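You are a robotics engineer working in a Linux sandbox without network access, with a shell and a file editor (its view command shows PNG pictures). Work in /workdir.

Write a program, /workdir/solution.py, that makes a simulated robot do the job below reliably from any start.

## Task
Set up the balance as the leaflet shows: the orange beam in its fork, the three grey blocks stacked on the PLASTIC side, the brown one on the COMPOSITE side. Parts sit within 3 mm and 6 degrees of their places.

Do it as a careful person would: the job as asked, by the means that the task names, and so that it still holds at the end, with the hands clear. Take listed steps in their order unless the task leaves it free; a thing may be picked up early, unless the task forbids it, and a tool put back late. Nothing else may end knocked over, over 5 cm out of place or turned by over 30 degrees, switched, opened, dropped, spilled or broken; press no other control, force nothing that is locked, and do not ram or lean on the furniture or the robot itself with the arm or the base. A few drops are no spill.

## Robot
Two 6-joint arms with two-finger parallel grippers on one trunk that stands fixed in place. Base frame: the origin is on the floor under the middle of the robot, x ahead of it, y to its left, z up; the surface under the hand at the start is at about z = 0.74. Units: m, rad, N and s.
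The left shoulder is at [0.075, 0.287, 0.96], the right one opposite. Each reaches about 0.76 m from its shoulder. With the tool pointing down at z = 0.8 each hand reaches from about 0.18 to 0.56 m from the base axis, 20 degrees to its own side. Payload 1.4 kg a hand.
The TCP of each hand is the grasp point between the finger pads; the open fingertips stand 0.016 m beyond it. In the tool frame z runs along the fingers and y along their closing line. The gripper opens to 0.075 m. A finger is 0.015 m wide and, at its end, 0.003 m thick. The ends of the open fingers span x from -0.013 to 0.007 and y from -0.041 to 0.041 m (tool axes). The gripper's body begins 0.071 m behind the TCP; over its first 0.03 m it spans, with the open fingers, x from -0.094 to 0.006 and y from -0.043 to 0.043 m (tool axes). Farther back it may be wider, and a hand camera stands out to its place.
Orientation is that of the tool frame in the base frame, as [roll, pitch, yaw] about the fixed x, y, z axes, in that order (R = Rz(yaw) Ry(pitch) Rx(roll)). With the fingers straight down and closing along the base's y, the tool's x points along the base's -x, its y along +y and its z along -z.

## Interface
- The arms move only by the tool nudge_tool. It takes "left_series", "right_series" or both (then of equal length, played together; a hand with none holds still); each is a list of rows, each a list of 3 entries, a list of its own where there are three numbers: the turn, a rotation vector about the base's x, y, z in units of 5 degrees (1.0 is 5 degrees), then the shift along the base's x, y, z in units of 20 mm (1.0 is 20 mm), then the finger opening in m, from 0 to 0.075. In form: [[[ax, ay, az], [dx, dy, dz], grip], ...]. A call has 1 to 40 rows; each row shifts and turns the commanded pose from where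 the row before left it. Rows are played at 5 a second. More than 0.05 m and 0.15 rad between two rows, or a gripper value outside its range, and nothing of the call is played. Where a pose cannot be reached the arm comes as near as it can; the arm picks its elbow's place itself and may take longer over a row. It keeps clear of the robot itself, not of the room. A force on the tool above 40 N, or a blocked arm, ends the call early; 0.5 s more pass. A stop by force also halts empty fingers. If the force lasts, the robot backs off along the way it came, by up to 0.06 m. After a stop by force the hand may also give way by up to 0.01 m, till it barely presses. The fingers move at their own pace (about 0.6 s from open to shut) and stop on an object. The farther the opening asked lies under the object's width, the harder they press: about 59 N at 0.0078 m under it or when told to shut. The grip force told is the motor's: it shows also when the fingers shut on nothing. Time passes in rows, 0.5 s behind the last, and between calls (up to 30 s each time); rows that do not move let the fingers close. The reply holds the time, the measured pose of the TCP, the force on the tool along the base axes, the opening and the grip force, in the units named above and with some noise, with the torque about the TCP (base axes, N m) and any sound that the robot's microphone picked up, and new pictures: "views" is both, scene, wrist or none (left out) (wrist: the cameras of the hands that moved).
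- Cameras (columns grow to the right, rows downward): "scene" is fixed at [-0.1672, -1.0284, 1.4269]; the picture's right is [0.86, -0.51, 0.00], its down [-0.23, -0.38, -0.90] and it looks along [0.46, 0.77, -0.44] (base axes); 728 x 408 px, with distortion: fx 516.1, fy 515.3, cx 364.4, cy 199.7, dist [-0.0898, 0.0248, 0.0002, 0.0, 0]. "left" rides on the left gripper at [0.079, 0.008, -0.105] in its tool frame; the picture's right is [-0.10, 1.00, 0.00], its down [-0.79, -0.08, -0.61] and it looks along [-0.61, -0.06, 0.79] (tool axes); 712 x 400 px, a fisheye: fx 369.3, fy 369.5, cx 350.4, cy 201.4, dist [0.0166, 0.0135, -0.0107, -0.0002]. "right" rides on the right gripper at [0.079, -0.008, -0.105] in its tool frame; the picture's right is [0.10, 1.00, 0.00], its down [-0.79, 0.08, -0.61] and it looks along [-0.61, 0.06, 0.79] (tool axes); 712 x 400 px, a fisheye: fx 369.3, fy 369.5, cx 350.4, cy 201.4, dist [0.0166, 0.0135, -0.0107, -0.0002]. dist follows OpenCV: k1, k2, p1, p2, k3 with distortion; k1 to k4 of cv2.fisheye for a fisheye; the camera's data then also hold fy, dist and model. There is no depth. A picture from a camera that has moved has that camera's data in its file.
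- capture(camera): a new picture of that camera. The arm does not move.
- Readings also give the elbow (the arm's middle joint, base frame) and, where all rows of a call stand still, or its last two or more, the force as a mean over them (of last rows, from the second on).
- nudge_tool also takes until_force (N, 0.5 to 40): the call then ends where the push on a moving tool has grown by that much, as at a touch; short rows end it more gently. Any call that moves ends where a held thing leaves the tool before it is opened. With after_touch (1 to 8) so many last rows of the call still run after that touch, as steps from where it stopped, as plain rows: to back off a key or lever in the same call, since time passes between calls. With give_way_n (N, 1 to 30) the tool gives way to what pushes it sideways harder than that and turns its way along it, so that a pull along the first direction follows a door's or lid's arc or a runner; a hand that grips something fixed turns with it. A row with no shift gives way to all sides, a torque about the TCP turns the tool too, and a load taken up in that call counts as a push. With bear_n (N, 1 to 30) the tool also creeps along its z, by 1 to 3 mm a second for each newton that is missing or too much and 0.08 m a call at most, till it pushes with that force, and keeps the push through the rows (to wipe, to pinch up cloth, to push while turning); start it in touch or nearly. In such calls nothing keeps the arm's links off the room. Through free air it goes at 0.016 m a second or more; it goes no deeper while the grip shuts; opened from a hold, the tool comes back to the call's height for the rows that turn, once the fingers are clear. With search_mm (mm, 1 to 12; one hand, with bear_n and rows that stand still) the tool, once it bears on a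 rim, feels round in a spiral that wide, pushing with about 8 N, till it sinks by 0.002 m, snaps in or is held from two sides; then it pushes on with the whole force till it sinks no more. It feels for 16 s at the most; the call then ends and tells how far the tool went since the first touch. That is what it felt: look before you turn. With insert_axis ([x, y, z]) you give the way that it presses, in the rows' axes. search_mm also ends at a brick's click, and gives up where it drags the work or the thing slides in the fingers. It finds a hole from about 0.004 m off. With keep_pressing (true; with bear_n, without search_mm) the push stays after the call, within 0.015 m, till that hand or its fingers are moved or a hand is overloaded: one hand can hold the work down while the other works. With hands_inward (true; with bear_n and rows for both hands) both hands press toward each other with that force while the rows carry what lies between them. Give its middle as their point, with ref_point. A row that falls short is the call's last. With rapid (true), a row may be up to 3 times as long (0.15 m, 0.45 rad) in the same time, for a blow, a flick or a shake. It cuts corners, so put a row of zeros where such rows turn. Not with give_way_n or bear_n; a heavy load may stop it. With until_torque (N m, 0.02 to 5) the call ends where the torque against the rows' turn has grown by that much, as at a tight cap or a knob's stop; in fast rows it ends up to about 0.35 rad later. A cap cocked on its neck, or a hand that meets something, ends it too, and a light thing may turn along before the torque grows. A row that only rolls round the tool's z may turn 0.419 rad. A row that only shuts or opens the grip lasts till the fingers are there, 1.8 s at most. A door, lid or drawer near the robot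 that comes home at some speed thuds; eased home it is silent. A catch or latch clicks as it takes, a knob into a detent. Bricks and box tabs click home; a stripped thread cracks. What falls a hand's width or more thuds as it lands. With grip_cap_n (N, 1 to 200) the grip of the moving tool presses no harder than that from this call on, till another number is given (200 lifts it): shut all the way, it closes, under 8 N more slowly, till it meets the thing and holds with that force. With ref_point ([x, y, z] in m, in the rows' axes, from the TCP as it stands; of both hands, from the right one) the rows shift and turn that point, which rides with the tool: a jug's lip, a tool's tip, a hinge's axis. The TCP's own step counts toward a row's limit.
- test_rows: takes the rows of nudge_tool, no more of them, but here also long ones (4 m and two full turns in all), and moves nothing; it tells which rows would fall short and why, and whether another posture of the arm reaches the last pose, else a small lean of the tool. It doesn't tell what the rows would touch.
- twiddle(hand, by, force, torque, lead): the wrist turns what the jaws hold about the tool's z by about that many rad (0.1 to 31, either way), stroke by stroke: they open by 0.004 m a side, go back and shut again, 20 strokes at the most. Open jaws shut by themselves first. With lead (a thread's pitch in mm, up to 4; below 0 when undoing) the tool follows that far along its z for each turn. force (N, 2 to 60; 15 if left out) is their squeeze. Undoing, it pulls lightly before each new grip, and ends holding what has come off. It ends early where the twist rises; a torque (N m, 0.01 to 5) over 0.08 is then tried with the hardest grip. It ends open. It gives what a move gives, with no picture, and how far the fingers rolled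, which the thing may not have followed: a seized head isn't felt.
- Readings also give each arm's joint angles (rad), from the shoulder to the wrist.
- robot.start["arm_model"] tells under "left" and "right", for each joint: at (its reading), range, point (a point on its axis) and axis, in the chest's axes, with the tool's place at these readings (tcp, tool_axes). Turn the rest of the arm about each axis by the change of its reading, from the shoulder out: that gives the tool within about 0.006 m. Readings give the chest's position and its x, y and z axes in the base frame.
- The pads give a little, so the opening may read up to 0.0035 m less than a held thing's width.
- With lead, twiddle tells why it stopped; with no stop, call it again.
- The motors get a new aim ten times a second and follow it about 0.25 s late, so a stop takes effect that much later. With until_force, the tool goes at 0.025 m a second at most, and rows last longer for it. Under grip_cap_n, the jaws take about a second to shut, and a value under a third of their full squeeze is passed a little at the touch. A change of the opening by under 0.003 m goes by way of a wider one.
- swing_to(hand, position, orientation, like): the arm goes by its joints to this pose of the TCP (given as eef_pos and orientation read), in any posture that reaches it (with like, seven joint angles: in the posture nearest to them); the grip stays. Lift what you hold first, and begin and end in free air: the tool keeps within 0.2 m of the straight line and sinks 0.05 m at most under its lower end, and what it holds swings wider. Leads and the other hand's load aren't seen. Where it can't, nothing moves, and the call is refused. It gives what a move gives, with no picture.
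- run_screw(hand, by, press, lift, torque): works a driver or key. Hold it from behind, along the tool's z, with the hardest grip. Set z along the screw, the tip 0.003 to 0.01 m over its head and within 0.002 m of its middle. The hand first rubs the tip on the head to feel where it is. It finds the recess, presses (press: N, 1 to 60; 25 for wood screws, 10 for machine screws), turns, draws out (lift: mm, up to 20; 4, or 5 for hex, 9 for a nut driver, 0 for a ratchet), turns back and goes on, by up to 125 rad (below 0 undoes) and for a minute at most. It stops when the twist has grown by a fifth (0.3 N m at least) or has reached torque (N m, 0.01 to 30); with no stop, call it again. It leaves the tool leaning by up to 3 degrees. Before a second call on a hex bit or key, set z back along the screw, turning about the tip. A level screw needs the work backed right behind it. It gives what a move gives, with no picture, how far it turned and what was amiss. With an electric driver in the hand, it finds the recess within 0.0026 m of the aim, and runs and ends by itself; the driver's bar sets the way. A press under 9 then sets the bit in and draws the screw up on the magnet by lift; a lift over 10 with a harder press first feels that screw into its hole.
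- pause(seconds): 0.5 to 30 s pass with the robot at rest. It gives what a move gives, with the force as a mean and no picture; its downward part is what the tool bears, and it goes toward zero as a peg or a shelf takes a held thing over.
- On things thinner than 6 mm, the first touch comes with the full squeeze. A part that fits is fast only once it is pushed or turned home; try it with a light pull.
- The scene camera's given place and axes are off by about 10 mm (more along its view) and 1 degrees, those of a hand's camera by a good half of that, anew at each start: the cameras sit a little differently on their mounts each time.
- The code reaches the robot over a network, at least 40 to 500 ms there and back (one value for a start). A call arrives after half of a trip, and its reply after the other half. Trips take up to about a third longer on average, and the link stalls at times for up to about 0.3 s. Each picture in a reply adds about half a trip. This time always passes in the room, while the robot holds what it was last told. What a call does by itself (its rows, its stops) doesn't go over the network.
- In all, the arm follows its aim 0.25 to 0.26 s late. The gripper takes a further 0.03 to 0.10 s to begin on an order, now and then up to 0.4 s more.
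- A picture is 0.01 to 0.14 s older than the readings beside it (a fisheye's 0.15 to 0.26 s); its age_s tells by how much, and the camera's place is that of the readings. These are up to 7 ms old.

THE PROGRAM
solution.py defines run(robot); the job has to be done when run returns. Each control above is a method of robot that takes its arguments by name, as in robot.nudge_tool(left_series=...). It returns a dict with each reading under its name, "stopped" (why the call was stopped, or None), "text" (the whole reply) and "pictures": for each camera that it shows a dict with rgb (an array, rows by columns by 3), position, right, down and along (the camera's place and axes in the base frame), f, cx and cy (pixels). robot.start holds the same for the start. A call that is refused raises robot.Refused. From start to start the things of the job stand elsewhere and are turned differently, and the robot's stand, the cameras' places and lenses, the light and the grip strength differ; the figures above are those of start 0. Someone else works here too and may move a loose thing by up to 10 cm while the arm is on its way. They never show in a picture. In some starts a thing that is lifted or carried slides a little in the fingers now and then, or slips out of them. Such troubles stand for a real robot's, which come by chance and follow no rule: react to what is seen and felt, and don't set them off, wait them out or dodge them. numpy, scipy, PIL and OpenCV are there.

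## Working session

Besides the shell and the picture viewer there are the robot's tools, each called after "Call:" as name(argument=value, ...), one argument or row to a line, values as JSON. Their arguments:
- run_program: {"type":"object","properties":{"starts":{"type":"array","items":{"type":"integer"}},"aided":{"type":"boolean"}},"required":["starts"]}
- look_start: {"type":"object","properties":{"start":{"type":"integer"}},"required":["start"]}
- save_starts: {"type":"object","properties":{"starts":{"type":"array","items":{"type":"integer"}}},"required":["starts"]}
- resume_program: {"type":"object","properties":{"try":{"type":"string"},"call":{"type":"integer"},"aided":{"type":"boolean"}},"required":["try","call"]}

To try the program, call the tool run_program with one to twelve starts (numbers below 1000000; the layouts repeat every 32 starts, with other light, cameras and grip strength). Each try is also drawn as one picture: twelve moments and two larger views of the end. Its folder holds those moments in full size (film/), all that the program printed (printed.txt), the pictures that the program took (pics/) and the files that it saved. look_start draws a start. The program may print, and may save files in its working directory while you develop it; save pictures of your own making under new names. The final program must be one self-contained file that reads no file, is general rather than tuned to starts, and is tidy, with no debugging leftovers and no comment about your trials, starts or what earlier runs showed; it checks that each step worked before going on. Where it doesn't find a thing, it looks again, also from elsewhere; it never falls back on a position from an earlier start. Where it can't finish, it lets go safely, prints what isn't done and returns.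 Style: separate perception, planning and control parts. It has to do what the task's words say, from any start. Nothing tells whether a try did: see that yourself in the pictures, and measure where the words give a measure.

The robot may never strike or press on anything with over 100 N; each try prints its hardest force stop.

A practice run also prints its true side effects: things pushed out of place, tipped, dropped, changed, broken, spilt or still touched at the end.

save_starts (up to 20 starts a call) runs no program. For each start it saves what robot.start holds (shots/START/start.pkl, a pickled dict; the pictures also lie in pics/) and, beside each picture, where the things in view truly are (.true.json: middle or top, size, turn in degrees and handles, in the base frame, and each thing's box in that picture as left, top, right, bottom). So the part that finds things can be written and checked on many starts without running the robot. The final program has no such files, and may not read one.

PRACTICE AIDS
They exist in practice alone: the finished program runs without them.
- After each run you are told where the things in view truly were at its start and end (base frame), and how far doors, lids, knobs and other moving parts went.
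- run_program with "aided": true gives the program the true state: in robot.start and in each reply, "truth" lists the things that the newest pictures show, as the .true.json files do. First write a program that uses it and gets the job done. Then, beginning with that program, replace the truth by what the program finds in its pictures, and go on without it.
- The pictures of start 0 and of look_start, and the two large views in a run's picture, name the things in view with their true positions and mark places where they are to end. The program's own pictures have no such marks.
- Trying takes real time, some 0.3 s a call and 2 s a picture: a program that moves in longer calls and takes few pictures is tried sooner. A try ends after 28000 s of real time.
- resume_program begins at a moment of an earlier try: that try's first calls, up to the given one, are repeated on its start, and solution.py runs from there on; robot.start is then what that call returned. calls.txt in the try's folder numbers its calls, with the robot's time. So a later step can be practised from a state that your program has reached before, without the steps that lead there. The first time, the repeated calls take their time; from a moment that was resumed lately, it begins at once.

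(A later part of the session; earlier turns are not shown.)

```bash
cd /workdir && cat src/i_job.py
```

```text
# ======================================================================================================================
# Control: the job
# ======================================================================================================================

ROUGHLY = twist(3, 2.5)


class Job:
    MOST_TURNS, MOST_MISHAPS, MOST_SWEEPS = 70, 10, 3

    def __init__(self, robot):
        self.robot = robot
        self.hands = [Hand(robot, "left"), Hand(robot, "right")]
        self.scene = Scene()
        self.planner = Planner(self.scene, self.hands)
        self.placed = []  # the things that were seen in their places, in the order of the steps
        self.tries = collections.Counter()  # how often a thing has been left on the balance for each step
        self.pick = None   # how the thing that is being fetched or carried is taken
        self.mishaps = 0   # the setbacks since a thing was last taken or let go
        self.sweeps = 0    # the searches in vain since then

    # Moving and looking

    def travel(self, hand, goal, opening=None, hover=None):
        """Brings the hand to the goal, or with `hover` to a pose at least so far over it; the other hand makes way."""
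        for other in self.hands:
            if other is not hand:
                self.park(other)
        self.go(hand, goal, opening, hover)

    def go(self, hand, goal, opening=None, hover=None):
        route = self.planner.route(hand, goal, max(opening or 0.0, hand.width), hover or 0.0)
        if route is None:
            raise Setback(f"there is no free way for the {hand.side} hand")
        route = route if hover is None else route[:2]
        if opening is not None:
            hand.follow(route[:1], 0.022)
            hand.grip, route = opening, route[1:]
        hand.follow(route, 0.014 if self.scene.load_of(hand) else 0.022)

    def park(self, hand):
        if distance(hand.tool.pose, hand.aloft()) > 0.05:
            self.go(hand, hand.aloft())

    def look(self, hand, *things):
        """Takes a picture, or two, that must show these things."""
        for _ in range(2):
            seen = self.scene.observe(hand)
            unseen = [thing for thing in things if thing not in seen]
            if not unseen:
                return
            if unseen[0].lost:
                raise Setback(f"the {unseen[0].name} is no longer where it was")
        raise Setback(f"the {hand.side} camera does not show the {unseen[0].name} where it should be")

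    def align(self, hand, body, goal, tolerance, watched, tries=3):
        """Moves and looks till the picture shows the body at the goal, which is a function; says whether it does."""
        for leeway in 1 + 0.1 * np.arange(tries):
            hand.settle(body, goal(), 0.8 * tolerance, 3)
            self.look(hand, *watched)
            if within(body, goal(), leeway * tolerance):
                return True
        return False

    def view(self, hand, point, swing, away=0.16):
        """Looks at the point from a vantage; returns what is seen, or None if the hand cannot get to one."""
        tool = self.planner.vantage(hand, point, swing, away)
        if tool is None or self.planner.route(hand, tool, hand.width) is None:
            return None
        self.travel(hand, tool, 3 * MM)
        return self.scene.observe(hand, surveying=True)

    # Finding the things and checking the work

    def begin(self):
        """Has both hands look over the table from high up, till each has seen the stand and the leaflet is found."""
        for hand in self.hands:
            hand.follow([arc(hand, hand.tool.pose, hand.aloft(), False)], 0.022)
            hand.find_mount()
        for x in (0.31, 0.36, 0.27):
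            for hand in [hand for hand in self.hands if not (hand.calibration.begun and self.scene.one("leaflet"))]:
                hand.grip = 3 * MM
                for y in (0.39, 0.25, 0.1):
                    hand.move(hand.tool, [hand.aloft(x, y)], 0.022)
                    self.scene.observe(hand, surveying=True)
                hand.move(hand.tool, [hand.aloft()], 0.022)

    def search(self):
        """Looks for the missing things all over the table, from another side each time."""
        swing = (0, 30, -30)[self.sweeps]
        self.sweeps += 1
        for point in self.planner.search_points():
            hands = sorted(self.hands, key=lambda hand: np.linalg.norm(point - hand.shoulder))
            any(self.view(hand, point, swing, away=0.2) is not None for hand in hands)
            if not self.scene.missing() or self.strays():
                self.sweeps = 0
                return

    def inspect(self, thing):
        """Takes a closer look at a thing on the balance; it is lost if no view shows it."""
        point = apply(thing.pose, CENTRES[thing.shape])[0]
        hands = sorted(self.hands, key=lambda hand: distance(hand.tool.pose, thing.pose))
        views = (self.view(hand, point, swing) for swing in (0, 30, -30) for hand in hands)
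        if not any(thing in seen for seen in itertools.islice((seen for seen in views if seen is not None), 3)):
            self.scene.lose(thing)

    def review(self, doubted=()):
        """Notes which steps are done. What is doubted, or seems to be wanting, gets a closer look first."""
        placed = []
        for step in STEPS:
            things = [thing for thing in self.on_balance() if thing.name == step.name and thing not in placed]
            if not things:
                break
            thing = min(things, key=lambda thing: distance(thing.local, step.place))
            lenient = (thing in self.placed and len(self.on_balance()) > 1) or self.tries[step.words] > 2

            def will_do():
                return not thing.lost and sits(thing, step) and (lenient or is_neat(thing, step, placed))

            if (thing in doubted or not will_do()) and not self.scene.covered(thing):
                self.inspect(thing)
            if not will_do():
                break
            placed.append(thing)
        self.placed = placed

    def on_balance(self):
        return [thing for thing in self.scene.present if self.scene.one("stand") in thing.lineage[1:]]

    def strays(self):
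        """The things that lie askew, and the blocks on the balance that are not in their places; uppermost first."""
        things = [thing for thing in self.scene.present if is_askew(thing)]
        things += [thing for thing in self.on_balance() if thing.shape is BLOCK and thing not in self.placed]
        return sorted(things, key=lambda thing: (
            thing.shape is BEAM, thing.name == "brown" and not is_askew(thing), -thing.pose[2, 3]))

    def spares(self, step):
        """The things that could be used for the step, the nearest first."""
        goal = self.scene.one(step.bearer).pose @ step.place
        return sorted(set(self.scene.named(step.name)) - set(self.placed), key=lambda thing: distance(thing.pose, goal))

    # Taking

    def fetch(self, step):
        """Takes a thing for the step, or first one that has strayed."""
        strays = self.strays()
        choices = [(strays, step)] if len(strays) == 1 and strays[0].name == step.name else []
        choices += [([stray], None) for stray in strays]
        if not any(self.planner.is_in_the_way(stray, step) for stray in strays):
            choices.append((self.spares(step), step))
        self.pick = next(filter(None, (self.planner.choose_pick(*choice) for choice in choices)), None)
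        if self.pick is None:
            thing = (strays or self.spares(step))[0]
            self.inspect(thing)
            raise Setback(f"no hand can take the {thing.name}")
        hand, thing, grasp, turned = self.pick
        planned_at = thing.pose

        def tool(backed):
            if not within(thing, planned_at, twist(12, 8)):
                raise Setback(f"the {thing.name} has been moved")
            return thing.pose @ turned @ shifted(grasp.tool, backed * grasp.back)

        self.travel(hand, tool(1), grasp.opening, hover=0.05)
        self.scene.observe(hand)
        if thing.lost:
            raise Setback(f"the {thing.name} is no longer where it was")
        self.align(hand, hand.tool, lambda: tool(1), ROUGHLY, [thing])
        self.align(hand, hand.tool, lambda: tool(0), twist(2, 2), [thing])
        self.take(hand, thing, grasp, turned)

    def take(self, hand, thing, grasp, turned):
        hand.shut()
        if not -4.5 * MM < hand.width - held_width(thing, grasp.tool) < 2 * MM:
            hand.let_go(grasp.opening)
            raise Setback(f"the fingers did not close on the {thing.name}")
        miss = twist_between(thing.pose @ turned @ grasp.tool, hand.tool.pose)
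        thing.parent, thing.local = hand.tool, inverse(stepped(grasp.tool, miss * (1, 0, 1, 0, 1, 0)))
        hand.bear(thing)
        self.mishaps = self.sweeps = 0
        hand.settle(hand.tool, raised(hand.tool.pose, LIFT[thing.shape]), twist(5, 3), 3)
        self.look(hand, thing)

    # Setting down

    def deliver(self, hand, step):
        """Brings the thing in the hand to the step's place if it can, or else to the table."""
        thing = self.scene.load_of(hand)
        grasp, place = self.pick.grasp._replace(tool=inverse(thing.local)), None
        if thing.name != step.name or any(self.planner.is_in_the_way(stray, step) for stray in self.strays()):
            step = None
        elif self.mishaps < 3:
            place = self.planner.final_place(hand, thing, grasp, step, Planner.WAY_ROOM)
        bearer = self.scene.one(step.bearer) if place is not None else None
        if bearer is None:
            places = (self.planner.waiting_place(hand, thing, grasp, onward) for onward in (step, None))
            place = next((place for place in places if place is not None), None)
            self.planner.note_failure(self.pick)
        if place is None:
            raise Setback(f"there is no place for the {thing.name}")

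        def bring(height, tolerance, tries):
            return self.align(hand, thing, lambda: (bearer.pose if bearer else np.eye(4)) @ raised(place, height * MM),
                              tolerance, [thing, bearer] if bearer else [thing], tries)

        above = raised(bearer.pose @ place if bearer else place, LIFT[thing.shape])
        if not within(thing, above, twist((8, 8, 14), 6)):
            self.travel(hand, above @ grasp.tool, hover=0.015)
            self.look(hand, thing)
        bring(LIFT[thing.shape] / MM, ROUGHLY, 3)
        if bearer is None:
            there = bring(2, twist((5, 5, 2), (1.5, 1.5, 3)), 4)
        elif thing.shape is BEAM:
            there = (bring(27, twist((2.5, 1.6, 4.5), 1.5), 4)
                     and hand.lower(thing, bearer.pose @ raised(place, 9 * MM))
                     and bring(9, twist((1.6, 1.4, 2.5), 1.2), 4)
                     and bring(1.5, twist((1.1, 0.6, 1.3), (1, 1.5, 0.5)), 7))
        elif goes_in_tray(step):
            there = self.put_in_tray(hand, thing, bearer, place)
        else:
            there = self.put_on_stack(hand, thing, bearer, place, step is STEPS[-1])
        if not there:
            raise Setback(f"the {thing.name} would not go to its place")
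        if bearer:
            self.tries[step.words] += 1
        self.release(hand, thing, bearer, grasp, look_twice=bearer is not None and not goes_in_tray(step))

    def put_in_tray(self, hand, block, beam, place):
        """Dips the block's far, outer corner into the tray, slides it home and levels it. The tray sinks with it."""
        over_rim = tipped(place, 2.3, TRAY_RIM - TRAY_FLOOR + 4)
        closely, nearly = twist((1.3, 1.3, 2), (1.2, 1.2, 0.8)), twist((1.2, 1.2, 1.6), 1.5)
        if not self.align(hand, block, lambda: beam.pose @ over_rim, closely, [block, beam], 5):
            return False
        dipped, home = beam.pose @ tipped(place, 2.3, 1.5), tipped(place, 0.2, 0.8)
        hand.move(block, [dipped], 3 * MM)
        hand.settle(block, dipped, twist((2, 2, 1.5), 2), 1)
        hand.move(block, [beam.pose @ home, swung(beam, FULL_TILT) @ home], 3 * MM)
        self.look(hand, block, beam)
        if not within(block, swung(beam, FULL_TILT) @ home, nearly):
            self.align(hand, block, lambda: swung(beam, FULL_TILT) @ home, nearly, [block, beam], 2)
        goal = middle = swung(beam, FULL_TILT, centring=1) @ raised(place, 0.5 * MM)
        for _ in range(6):
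            hand.move(block, [goal], 3 * MM)
            self.look(hand, block, beam)
            jammed = abs(twist_between(seat(), beam.local)[3]) > 2.2 * DEG
            if jammed or not within(block, beam.pose @ place, twist((2.5, 2.5, 3.2), 2.3)):
                return False
            askew = yaw_of(beam.local)
            if abs(askew) < 0.4 * DEG and within(block, middle, twist((1.3, 1.3, 2.5), 2)):
                break
            against_wall = beam.local[1, 3] - np.sign(askew * place[0, 3]) * TRAY_PLAY * MM  # to push the beam straight
            goal = middle if abs(askew) < 0.4 * DEG else shifted(middle, against_wall * beam.parent.pose[:3, 1])
        return True

    def put_on_stack(self, hand, block, beam, place, last):
        """Brings the block just over the one under it. The last one sinks with the stack till the beam is level."""
        place = shifted(place, 0.4 * (self.placed[-1].local - place)[:3, 3] * (1, 1, 0))

        def over(height):
            return lambda: swung(beam, centring=0.5) @ raised(place, height * MM)

        def level():  # the beam follows the block, so it is the beam's tilt that tells how far to go
            height = (inverse(beam.pose) @ block.pose - place)[2, 3]
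            return swung(beam, 0, centring=0.5) @ raised(place, np.clip(height, -2 * MM, 2 * MM))

        stages = [(over(7), twist((1.5, 1.5, 2), 1.5)), (over(0.8), twist(0.9, 1.2))]
        if last:
            stages.append((level, twist((0.9, 0.9, 0.8), 1.2)))
        return all(self.align(hand, block, goal, tolerance, [block, beam], 6) for goal, tolerance in stages)

    def release(self, hand, thing, bearer, grasp, look_twice):
        way_out = thing.pose[:3, :3] @ grasp.back
        self.scene.set_down(thing, bearer)
        self.pick, self.mishaps = None, 0
        hand.let_go(grasp.opening)
        hand.settle(hand.tool, shifted(hand.tool.pose, way_out), twist(6, 3), 2)
        seen = self.scene.observe(hand)
        self.review(doubted=[thing] if look_twice or thing not in seen else [])

    def put_down(self, hand):
        """Lets go of what the hand holds without the camera's help: over free table if it can, and as low as can be."""
        thing = self.scene.load_of(hand)
        grasp = self.pick.grasp._replace(tool=inverse(thing.local))
        with contextlib.suppress(Setback):
            place = self.planner.waiting_place(hand, thing, grasp, None)
            if place is not None:
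                self.travel(hand, raised(place @ grasp.tool, LIFT[thing.shape]))
        with contextlib.suppress(Setback):
            hand.settle(hand.tool, self.planner.lowest(hand), twist(3, 3), 2)
        hand.let_go(grasp.opening)
        self.scene.lose(thing)
        self.pick = None
        hand.settle(hand.tool, self.planner.way_out(hand), twist(6, 3), 2)

    # The whole

    def advance(self):
        """Does the next thing that there is to do; says whether there was any."""
        step = STEPS[len(self.placed)]
        wanted = set(self.scene.missing()) - {"leaflet"}
        if self.pick and self.scene.load_of(self.pick.hand):
            if self.mishaps < 6:
                self.deliver(self.pick.hand, step)
            else:
                self.put_down(self.pick.hand)
        elif self.strays() or (self.spares(step) and (self.sweeps or not wanted)):
            self.fetch(step)
        elif self.sweeps < self.MOST_SWEEPS:
            self.search()
        else:
            print(f"The {step.name} is not to be found.")
            return False
        return True

    def recover(self):
        """Finds out what the hands still hold, takes them away from the work, and looks at how things stand."""
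        seen = []
        for hand in self.hands:
            load = self.scene.load_of(hand)
            if load:
                hand.wait()
                if hand.width < held_width(load, inverse(load.local)) - 5 * MM:
                    self.scene.lose(load)
                    hand.drive.weight = 0.0
            if hand.tool.pose[2, 3] < Planner.HIGH - 0.04:
                hand.settle(hand.tool, self.planner.way_out(hand), twist(6, 3), 2)
                seen += self.scene.observe(hand)
        if not any(map(self.scene.load_of, self.hands)):
            self.review(doubted=[thing for thing in self.on_balance()[-1:] if thing not in seen])

    def work(self):
        shaken = False
        for _ in range(self.MOST_TURNS):
            try:
                if shaken:
                    shaken = False
                    self.recover()
                if len(self.placed) == len(STEPS) or self.mishaps > self.MOST_MISHAPS or not self.advance():
                    return
            except Exception as setback:
                print(f"Setback: {setback}.")
                shaken, self.mishaps = True, self.mishaps + 1
                if self.pick:
                    self.planner.note_failure(self.pick)

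    def wind_up(self):
        """Puts down what is still held and takes the hands away."""
        for hand, attempt in itertools.product(self.hands, range(3)):
            with contextlib.suppress(Setback):
                if self.scene.load_of(hand):
                    self.put_down(hand)
                elif attempt and hand.tool.pose[2, 3] < Planner.HIGH:
                    hand.settle(hand.tool, self.planner.way_out(hand), twist(6, 3), 2)
                self.park(hand)


def run(robot):
    job = Job(robot)
    try:
        job.begin()
    except Setback as setback:
        print(f"Setback: {setback}.")
    if job.scene.one("stand"):
        job.work()
        job.wind_up()
    else:
        print("The balance's stand is not to be found.")
    for step in STEPS[len(job.placed):]:
        print(f"Not done: {step.words}.")
```

```bash
cd /workdir && cat src/h_hand.py src/f_scene.py
```

```text
# ======================================================================================================================
# Control: one hand
# ======================================================================================================================

class Setback(Exception):
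    """A step has not gone as planned; the job goes on from a new look at how things stand."""


def camera_pose(picture):
    axes = np.array([picture["right"], picture["down"], picture["along"]]).T
    return pose(picture["position"], Rotation.from_matrix(axes).as_matrix())


def paced(poses, pace):
    """One pose a row along the stretch, eased at both ends, and at most `pace` (m) apart."""
    lengths = [np.hypot(distance(a, b), 0.2 * np.linalg.norm(turn_vector(inverse(a) @ b)))
               for a, b in zip(poses, poses[1:])]
    marks = np.r_[0, np.cumsum(lengths)]
    count = int(marks[-1] / pace + 2 * min(1, marks[-1] / pace)) + 1
    speeds = np.minimum(np.minimum(np.arange(count) + 1, count - np.arange(count)), 3)
    places = np.interp(marks[-1] * np.cumsum(speeds) / speeds.sum(), marks, np.arange(len(poses)))
    return [blend(poses[k], poses[k + 1], place - k) for place in places for k in [min(int(place), len(poses) - 2)]]


class Drive:
    """The soft joints of an arm. A joint only moves once its aim leads it by more than its friction and its play."""

    PLAY = np.array([2.7, 0, 0, 0, 1.5, 1.0]) * 1e-3       # rad to either side, between a motor and its link
    FRICTION = np.array([4.2, 0, 8.2, 4.8, 6.5, 6]) * 1e-3  # rad to either side, between an aim and its motor
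    FRICTION_PER_LOAD = np.array([0, 1.75, 0, 0, 0, 0]) * 1e-3
    GIVE = np.array([0, 18, 18, 160, 160, 160]) * 1e-3      # rad for each N m of what the hand carries
    CLEAR_STEP = 3e-3                                       # rad; a smaller step is not driven in full

    def __init__(self, arm, reading):
        self.arm = arm
        self.motors = self.links = self.aim = arm.solve([reading])[0]
        self.bias = np.zeros(6)  # the lead at which a joint is in the middle between its two ways
        self.weight, self.centre = 0.0, np.zeros(3)  # of what is carried, in N and in the tool's frame

    def sag(self, joints):
        tools, points, axes = self.arm.chain(joints)
        return self.GIVE * (np.cross(apply(tools, self.centre[None]) - points, (0, 0, -self.weight)) * axes).sum(2)

    def _leads(self, joints):
        return self.bias - self.sag(joints)

    def _widths(self, joints):
        return self.PLAY + self.FRICTION + self.FRICTION_PER_LOAD * np.abs(self.arm.load(joints))

    def aims(self, path):
        """The aims that take the links along a path of joint angles, and the way in which each moves at its end."""
        leads, widths = self._leads(path), self._widths(path)
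        ways, aims = 0.5 * np.clip((self.aim - self.links - leads[0]) / widths[0], -1, 1), []
        for joints, step, width in zip(path + leads, np.diff(path, axis=0, prepend=[self.links]), widths):
            ways = np.clip(ways + step / self.CLEAR_STEP, -1, 1)
            aims.append(joints + ways * width)
        return np.array(aims), ways

    def update(self, aim, reading, ways):
        """Takes in where the motors have got to."""
        before, self.aim, self.motors = self.links, *self.arm.solve([aim, reading])
        self.links = np.clip(self.links, self.motors - self.PLAY, self.motors + self.PLAY)
        width, lead = self._widths(self.links[None])[0], self.aim - self.links - self._leads(self.links[None])[0]
        slid = (np.abs(ways) == 1) & (np.abs(self.links - before) > self.CLEAR_STEP)
        self.bias += 0.7 * (lead - np.where(slid, ways * width, np.clip(lead, -width, width)))


class Hand:
    """Moves one arm and takes its pictures. `tool` is where the hand truly is, `aim` what the arm was last told."""

    ROWS = 40  # the most that a call takes

    def __init__(self, robot, side):
        self.robot, self.side, self.sign = robot, side, 1 if side == "left" else -1
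        self.arm = Arm(robot.start, side)
        self.calibration = Calibration(self.arm)
        self.tool = Body(None, np.eye(4), name="hand")
        self.grip = FULL_OPENING
        self.aim = self._pose_in(robot.start)
        self.drive = Drive(self.arm, self.aim)
        self._read(robot.start, np.zeros(6))
        self.mount = inverse(self.aim) @ camera_pose(robot.start["pictures"][side])
        self.camera = Body(None, self.mount, self.tool)

    @property
    def shoulder(self):
        return self.arm.points[0] + (*self.calibration.errors[18:], 0)

    def aloft(self, x=0.29, y=0.39):
        """A pose high over the table, so far out to the arm's own side; as given, it is where the hand is parked."""
        return self.calibration.tool(tool_pose((x, y * self.sign, 1.0)))

    def _pose_in(self, reply):
        rotation = Rotation.from_euler("xyz", reply[self.side + "_orientation"])
        return pose(reply[self.side + "_eef_pos"], rotation.as_matrix())

    def _read(self, reply, ways):
        self.drive.update(self.aim, self._pose_in(reply), ways)
        self.reading = self.arm.chain(self.drive.links[None])[0][0]
        self.width = reply[self.side + "_width"]
        self.tool.shape, self.tool.local = hand_shape(round(self.width / MM)), self.calibration.tool(self.reading)

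    def _play(self, aims, ways=np.zeros(6)):
        """Sends the arm through these commanded poses, one a row."""
        rows = []
        for aim in aims:
            for part in paced([self.aim, aim], 0.012) if distance(self.aim, aim) > 0.045 else [aim]:
                change = np.r_[turn_vector(part @ inverse(self.aim)) / (5 * DEG), (part - self.aim)[:3, 3] / (20 * MM)]
                rows.append([change[:3].tolist(), change[3:].tolist(), float(self.grip)])
                self.aim = part
        for first in range(0, len(rows), self.ROWS):
            try:
                reply = self.robot.nudge_tool(**{self.side + "_series": rows[first:first + self.ROWS]}, views="none")
            except self.robot.Refused as refusal:
                reply = {**self.robot.pause(seconds=0.5), "stopped": str(refusal)}
            if reply["stopped"]:
                self.aim = self._pose_in(reply)
                self._read(reply, np.zeros(6))
                raise Setback(f"the {self.side} arm was stopped ({reply['stopped']})")
        self._read(reply, ways)

    def picture(self):
        return View(self.robot.capture(camera=self.side)["pictures"][self.side], self.camera)

    def find_mount(self):
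        """Finds how the camera sits on the hand, by the open fingers; if these show badly, before another backdrop."""
        if fit_mount(self.picture(), self.tool, self.mount) < FAIR:
            self.move(self.tool, [self.aloft(0.36, 0.2)], 0.022)
            fit_mount(self.picture(), self.tool, self.mount)
            self.move(self.tool, [self.aloft()], 0.022)

    def shut(self):
        self.grip = 0.0
        self._play([self.aim])

    def bear(self, thing):
        """Allows for the thing's weight from the next move on."""
        self.drive.weight, self.drive.centre = WEIGHTS[thing.name], apply(thing.local, CENTRES[thing.shape])[0]

    def let_go(self, opening):
        """Opens the fingers, and at once takes back what the arm was lifting, so that it does not spring up."""
        joints = self.drive.aim + self.drive.sag(self.drive.links[None])
        self.grip, self.drive.weight = opening, 0.0
        self._play(self.arm.chain(joints)[0][[0, 0]])

    def wait(self, rows=3):
        self._play([self.aim] * rows)

    def follow(self, stretches, pace):
        """Moves the tool along these stretches of true poses, easing through the corners between them."""
        tools = [self.tool.pose]
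        for stretch in stretches:
            tools += paced([tools[-1], *stretch[1:]], pace)
        joints = self.calibration.joints(tools)
        aims, ways = self.drive.aims(self.drive.links + joints[1:] - joints[0])
        self._play(self.arm.chain(aims[[*range(len(aims)), -1]])[0], ways)

    def move(self, body, goals, pace=6 * MM):
        """Takes the body, which is the tool or the thing in it, through these poses on straight lines."""
        tools = [self.tool.pose] + [goal @ inverse(body.pose) @ self.tool.pose for goal in goals]
        self.follow([line(start, end) for start, end in zip(tools, tools[1:])], pace)

    def lower(self, body, goal):
        """Takes the body down to the goal; says whether it has got about there, and not caught on something."""
        self.move(body, [goal])
        return body.pose[2, 3] - goal[2, 3] < 10 * MM

    def settle(self, body, goal, tolerance, tries=4):
        """Brings the body to the goal by the arm's readings; slight turns are let be."""
        for _ in range(tries):
            error = twist_between(goal, body.pose)
            if (np.abs(error) < tolerance).all():
                break
            self.move(body, [stepped(goal, error * (np.abs(error) < 0.4 * tolerance) * (0, 0, 0, 1, 1, 1))])


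# ======================================================================================================================
# Perception: the state of the job, kept up to date from picture to picture
# ======================================================================================================================

SHAPES = {"stand": STAND, "leaflet": LEAFLET, "beam": BEAM, "brown": BLOCK, "grey": BLOCK}
WANTED = {"stand": 1, "leaflet": 1, "beam": 1, "brown": 1, "grey": 3}
CERTAIN, SURE, FAIR = 0.9, 0.8, 0.6  # shares of matched edge points
ALL_YAWS = np.arange(0, 180, 6) * DEG
LEAFLET_YAWS = np.arange(-110, -69, 4) * DEG  # it faces the robot


def seat(tilt=0.0):
    """The beam's place in the stand's frame; a tilt (degrees) above zero lowers the COMPOSITE tray."""
    return stepped(np.eye(4), twist((0, 0, SEAT_HEIGHT), (0, tilt, 0)))


def tray_place(end, level=0):
    """A block's place in the beam's frame, on the tray at this end (1 or -1) with so many blocks under it."""
    return flat_pose(end * TRAY_ARM * MM, 0, (TRAY_FLOOR + BLOCK_SIZE[2] * (level + 0.5)) * MM, np.pi / 2)


def lying_flat(local):
    """A block's pose in the beam's frame, brought flat onto the nearest level of a stack."""
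    level = max(0, round((local[2, 3] / MM - TRAY_FLOOR) / BLOCK_SIZE[2] - 0.5))
    return flat_pose(*local[:2, 3], tray_place(1, level)[2, 3], yaw_of(local))


def flat_on_table(thing):
    return thing.shape.on_table(*thing.pose[:2, 3], yaw_of(thing.pose))


def is_askew(thing):
    """Whether a loose thing lies other than upright on the table, as it may after a fall."""
    return thing.parent is None and not within(thing, flat_on_table(thing), twist(5, 3))


def prior_of(thing, doubted=False, shown=1.0):
    """Where the thing should be, given what bears it, and how far off it may well be; more so once it is doubted.

    A block on the beam of which only a small share is shown stays where the better views have put it.
    """
    if is_askew(thing):
        return thing.local, spread(4, 3) if doubted else spread(1.5, 1)
    if thing.parent is None:
        return flat_on_table(thing), spread((6, 6, 0.1), (0.05, 0.05, 5))
    if thing.parent.shape is STAND:
        return seat(), spread((0.7, 2.5, 0.5), (0.5, 4, 1.9))
    if thing.parent.shape is BEAM:
        play = 4 if doubted else 0.7 if shown > 0.45 else 0.05
        return lying_flat(thing.local), spread((play, play, 0.2), (0.2, 0.2, play))
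    return thing.local, carried_over(spread((5, 1, 5), (1.5, 6, 1.5)) if doubted else spread(0.35, 0.35), thing.local)


def share_shown(view, thing, bodies):
    """The share of the thing that the picture should show, 0 if it is too far away to tell much."""
    if distance(view.camera.pose, thing.pose) > (0.6 if thing.shape is BLOCK else 0.85):
        return 0.0
    return view.unhidden(thing, thing.shape.points[::5], bodies).mean()


class Ground:
    """The rectangle of table that is known to be there: under the things found, and as far out as it was seen bare."""

    CELL, MIDDLE = 0.01, 150

    def __init__(self, frame):
        self.frame = frame
        self.bare = np.zeros((2 * self.MIDDLE, 2 * self.MIDDLE), bool)
        self.box = np.full((2, 2), self.MIDDLE)

    @property
    def bounds(self):
        """The low and the high corner, in the ground's frame."""
        return (self.box - self.MIDDLE) * self.CELL

    def _cells(self, points):
        return np.round(apply(inverse(self.frame), points)[:, :2] / self.CELL).astype(int) + self.MIDDLE

    def add_thing(self, thing):
        cells = np.vstack([self.box, self._cells(apply(thing.pose, thing.shape.corners))])
        self.box = np.array([cells.min(0), cells.max(0)])

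    def add_bare(self, points):
        self.bare[tuple(self._cells(points).T)] = True
        for axis, (end, way) in itertools.product((0, 1), enumerate((-1, 1))):
            strips = np.moveaxis(self.bare, axis, 0)[:, slice(*self.box[:, 1 - axis])].mean(1)
            while strips[self.box[end, axis] + way * np.arange(2, 7)].max() > 0.7:
                self.box[end, axis] += way

    def insets(self, points, widened_to=None):
        """How far the points lie inside the left, near, right and far side; these may be moved out to more points."""
        corners = self.bounds
        if widened_to is not None:
            corners = np.vstack([corners, apply(inverse(self.frame), widened_to)[:, :2]])
        flat = apply(inverse(self.frame), points)[..., :2]
        return np.concatenate([flat - corners.min(0), corners.max(0) - flat], -1)


class Scene:
    """The things found so far. Each one's parent is what bears it: the stand, the beam, a hand, or None (the table)."""

    def __init__(self):
        self.things = []
        self.ground = None

    @property
    def present(self):
        return [thing for thing in self.things if not thing.lost]

    def named(self, name):
        return [thing for thing in self.present if thing.name == name]

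    def one(self, name):
        return next(iter(self.named(name)), None)

    def load_of(self, hand):
        return next((thing for thing in self.present if thing.parent is hand.tool), None)

    def covered(self, thing):
        """Whether another block lies on this one, which then shows too little of itself to be measured."""
        return any(other.parent is thing.parent and other.shape is thing.shape is BLOCK
                   and np.linalg.norm(other.pose[:3, 3] - thing.pose[:3, 3] - (0, 0, BLOCK_SIZE[2] * MM)) < 12 * MM
                   for other in self.present)

    def missing(self):
        return [name for name, count in WANTED.items() if len(self.named(name)) < count]

    def lose(self, thing):
        """Notes that the thing, and what it bore, is no longer where it was."""
        for other in [other for other in self.things if thing in other.lineage]:
            other.attach(None)
            other.lost = True

    @staticmethod
    def set_down(thing, bearer):
        """Notes that the thing, which hangs just over its bearer (None for the table), is let go."""
        thing.attach(bearer)
        if bearer is None:
            thing.local = flat_on_table(thing)
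        elif thing.shape is BEAM:
            thing.local = flat_pose(0, thing.local[1, 3], SEAT_HEIGHT * MM, wrapped(2 * yaw_of(thing.local)) / 2)
        else:
            thing.local = lying_flat(thing.local)

    def observe(self, hand, surveying=False):
        """Takes a picture with this hand's camera; returns the things that it confirms. A survey looks for more."""
        view = hand.picture()
        if not hand.calibration.begun and not self._find_stand(view, hand):
            return []
        seen = self._track(view, hand)
        stand = self.one("stand")
        if (stand not in seen and share_shown(view, stand, self.present + [hand.tool]) > 0.6
                and self._find_stand(view, hand)):
            seen = self._track(view, hand)
        seen += self._discover(view, hand)
        if surveying:
            self.ground.add_bare(TopView(view, self.present + [hand.tool]).bare_table())
            fallen = self._discover_fallen(view, hand)
            seen += fallen + self._discover(view, hand) if fallen else []
        return seen

    def _add(self, thing):
        """Takes in a thing that was found on the table, in place of a lost one of its kind."""
        lost = [other for other in self.things if other.lost and other.name == thing.name]
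        if lost:
            self.things.remove(min(lost, key=lambda other: distance(other.pose, thing.pose)))
        self.things.append(thing)
        self.ground = self.ground or Ground(thing.pose)
        self.ground.add_thing(thing)

    def _find_stand(self, view, hand):
        """Searches for the stand, by which the hands' true poses are told."""
        for place in TopView(view, [hand.tool]).candidates(STAND, np.arange(0, 180, 10) * DEG, 1, 0.15):
            found, known, unfitted, fits = Body(STAND, place, name="stand"), self.one("stand"), hand.tool.local, []
            for x, yaw in itertools.product((0, -25, 25), (0, 180)):
                found.local, hand.tool.local = stepped(place, twist((x, 0, 0), (0, 0, yaw))), unfitted
                priors = {hand.tool: hand.calibration.prior(hand.reading),
                          found: (found.local, spread((12, 12, 0.1), (0.05, 0.05, 6)))}
                fits += [Fit(view, [found], [found, hand.tool], priors, 60) for _ in range(2)]
            fit = max(fits, key=lambda fit: fit.merit)
            set_poses(fit.poses)
            if fit.match[found] < SURE or fit.seen[found] < 350:
                hand.tool.local = unfitted
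                return False
            if known is None:
                self._add(found)
            elif hand.calibration.begun and distance(known.pose, found.pose) > 0.02:
                known.local = found.local
            else:
                hand.tool.local = known.pose @ inverse(found.pose) @ hand.tool.local
            return True
        return False

    def _track(self, view, hand):
        """Refits the things in view and the hand's pose, and marks the loose things that are plainly gone."""
        bodies = self.present + [hand.tool]
        before = {body: body.local for body in bodies}
        shown = {thing: share_shown(view, thing, bodies) for thing in self.present if thing.shape is not LEAFLET}
        priors = {thing: prior_of(thing, shown=shown[thing]) for thing in shown if thing.shape is not STAND}
        priors[hand.tool] = hand.calibration.prior(hand.reading)
        targets = [thing for thing in shown if shown[thing] > 0.15 and not self.covered(thing)]

        def fit_together(guesses):
            free = {body: prior for body, prior in priors.items() if body in targets or body is hand.tool}
            return Fit(view, targets, bodies, free, guesses)

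        matches = fit_together(100).match if targets else {}
        for thing in sorted(targets, key=lambda thing: len(thing.lineage)):
            if thing in priors and (matches[thing] < SURE or thing.parent is None):
                thing.local = before[thing]
                priors[thing] = prior_of(thing, doubted=True)
                matches[thing] = Fit(view, [thing], bodies, {thing: priors[thing]}, 200).match[thing]
            if matches[thing] < (SURE if is_askew(thing) else FAIR):
                thing.local = before[thing]
                targets.remove(thing)
                thing.lost = thing in priors and thing.parent is None and share_shown(view, thing, bodies) > 0.6
        if all(hand.tool in thing.lineage for thing in targets):
            hand.tool.local = before[hand.tool]
            return targets
        covariance = fit_together(0).covariance[hand.tool]
        hand.calibration.learn(hand.reading, hand.tool.local, covariance)
        return targets

    def _admit(self, thing, match, view, hand):
        """Takes in a fitted thing if the picture bears it out, one like it is missing and it could lie there."""
        bodies = self.present + [hand.tool, thing]
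        if thing.shape is BLOCK:
            thing.name = block_colour(view, thing, bodies)
        was_here = any(other.lost and distance(other.pose, thing.pose) < 10 * MM for other in self.things)
        if (match < (CERTAIN if is_askew(thing) else SURE) or thing.name not in self.missing()
                or share_shown(view, thing, bodies) < (0.3 if was_here or thing.shape is LEAFLET else 0.55)):
            return False
        gaps = {other: other.shape.clearance(thing.shape, inverse(other.pose) @ thing.pose) for other in self.things}
        height = apply(thing.pose, thing.shape.corners)[:, 2].min() - TABLE
        if min(height, *(gaps[other] for other in self.present)) < -6 * MM or min(height, *gaps.values()) > 6 * MM:
            return False
        if any(other.shape.gap(apply(inverse(other.pose), thing.pose[None, :3, 3]))[0] < 0 for other in self.present):
            return False
        self._add(thing)
        return True

    def _discover(self, view, hand):
        """Searches for the missing things, upright on the table."""
        found = []
        for name, yaws, count in (("leaflet", LEAFLET_YAWS, 6), ("beam", ALL_YAWS, 2), ("grey", ALL_YAWS, 10)):
            shape = SHAPES[name]
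            if shape in map(SHAPES.get, self.missing()):
                places = [flat_on_table(thing) for thing in self.things if thing.lost and thing.shape is shape]
                for place in TopView(view, self.present + [hand.tool]).candidates(shape, yaws, count) + places:
                    thing = Body(shape, place, name=name)
                    fit = Fit(view, [thing], self.present + [hand.tool, thing], {thing: prior_of(thing)}, 40)
                    found += [thing] if self._admit(thing, fit.match[thing], view, hand) else []
        return found

    def _discover_fallen(self, view, hand):
        """Searches for the things that were lost, in any stance and also on top of others."""
        lost, fits = {thing.shape: thing.name for thing in self.things if thing.lost}, []
        top = TopView(view, self.named("leaflet") + [hand.tool], self.present if lost else [])
        for shape, name in lost.items():
            cells = top.grid(20)
            near = np.linalg.norm(cells - view.camera.pose[:3, 3], axis=2) < 0.45
            area = near & (self.ground.insets(cells).min(2) > 0.01)
            for place in top.fallen_candidates(shape, area):
                thing = Body(shape, place, name=name)
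                for tilt in (12, 5):
                    priors = {thing: (thing.local, spread(7, tilt))}
                    fit = Fit(view, [thing], self.present + [hand.tool, thing], priors, 80)
                fits.append((fit.match[thing] + fit.merit / 1000, fit.match[thing], thing))
        fits.sort(key=lambda fit: -fit[0])
        return [thing for _, match, thing in fits if self._admit(thing, match, view, hand)]
```

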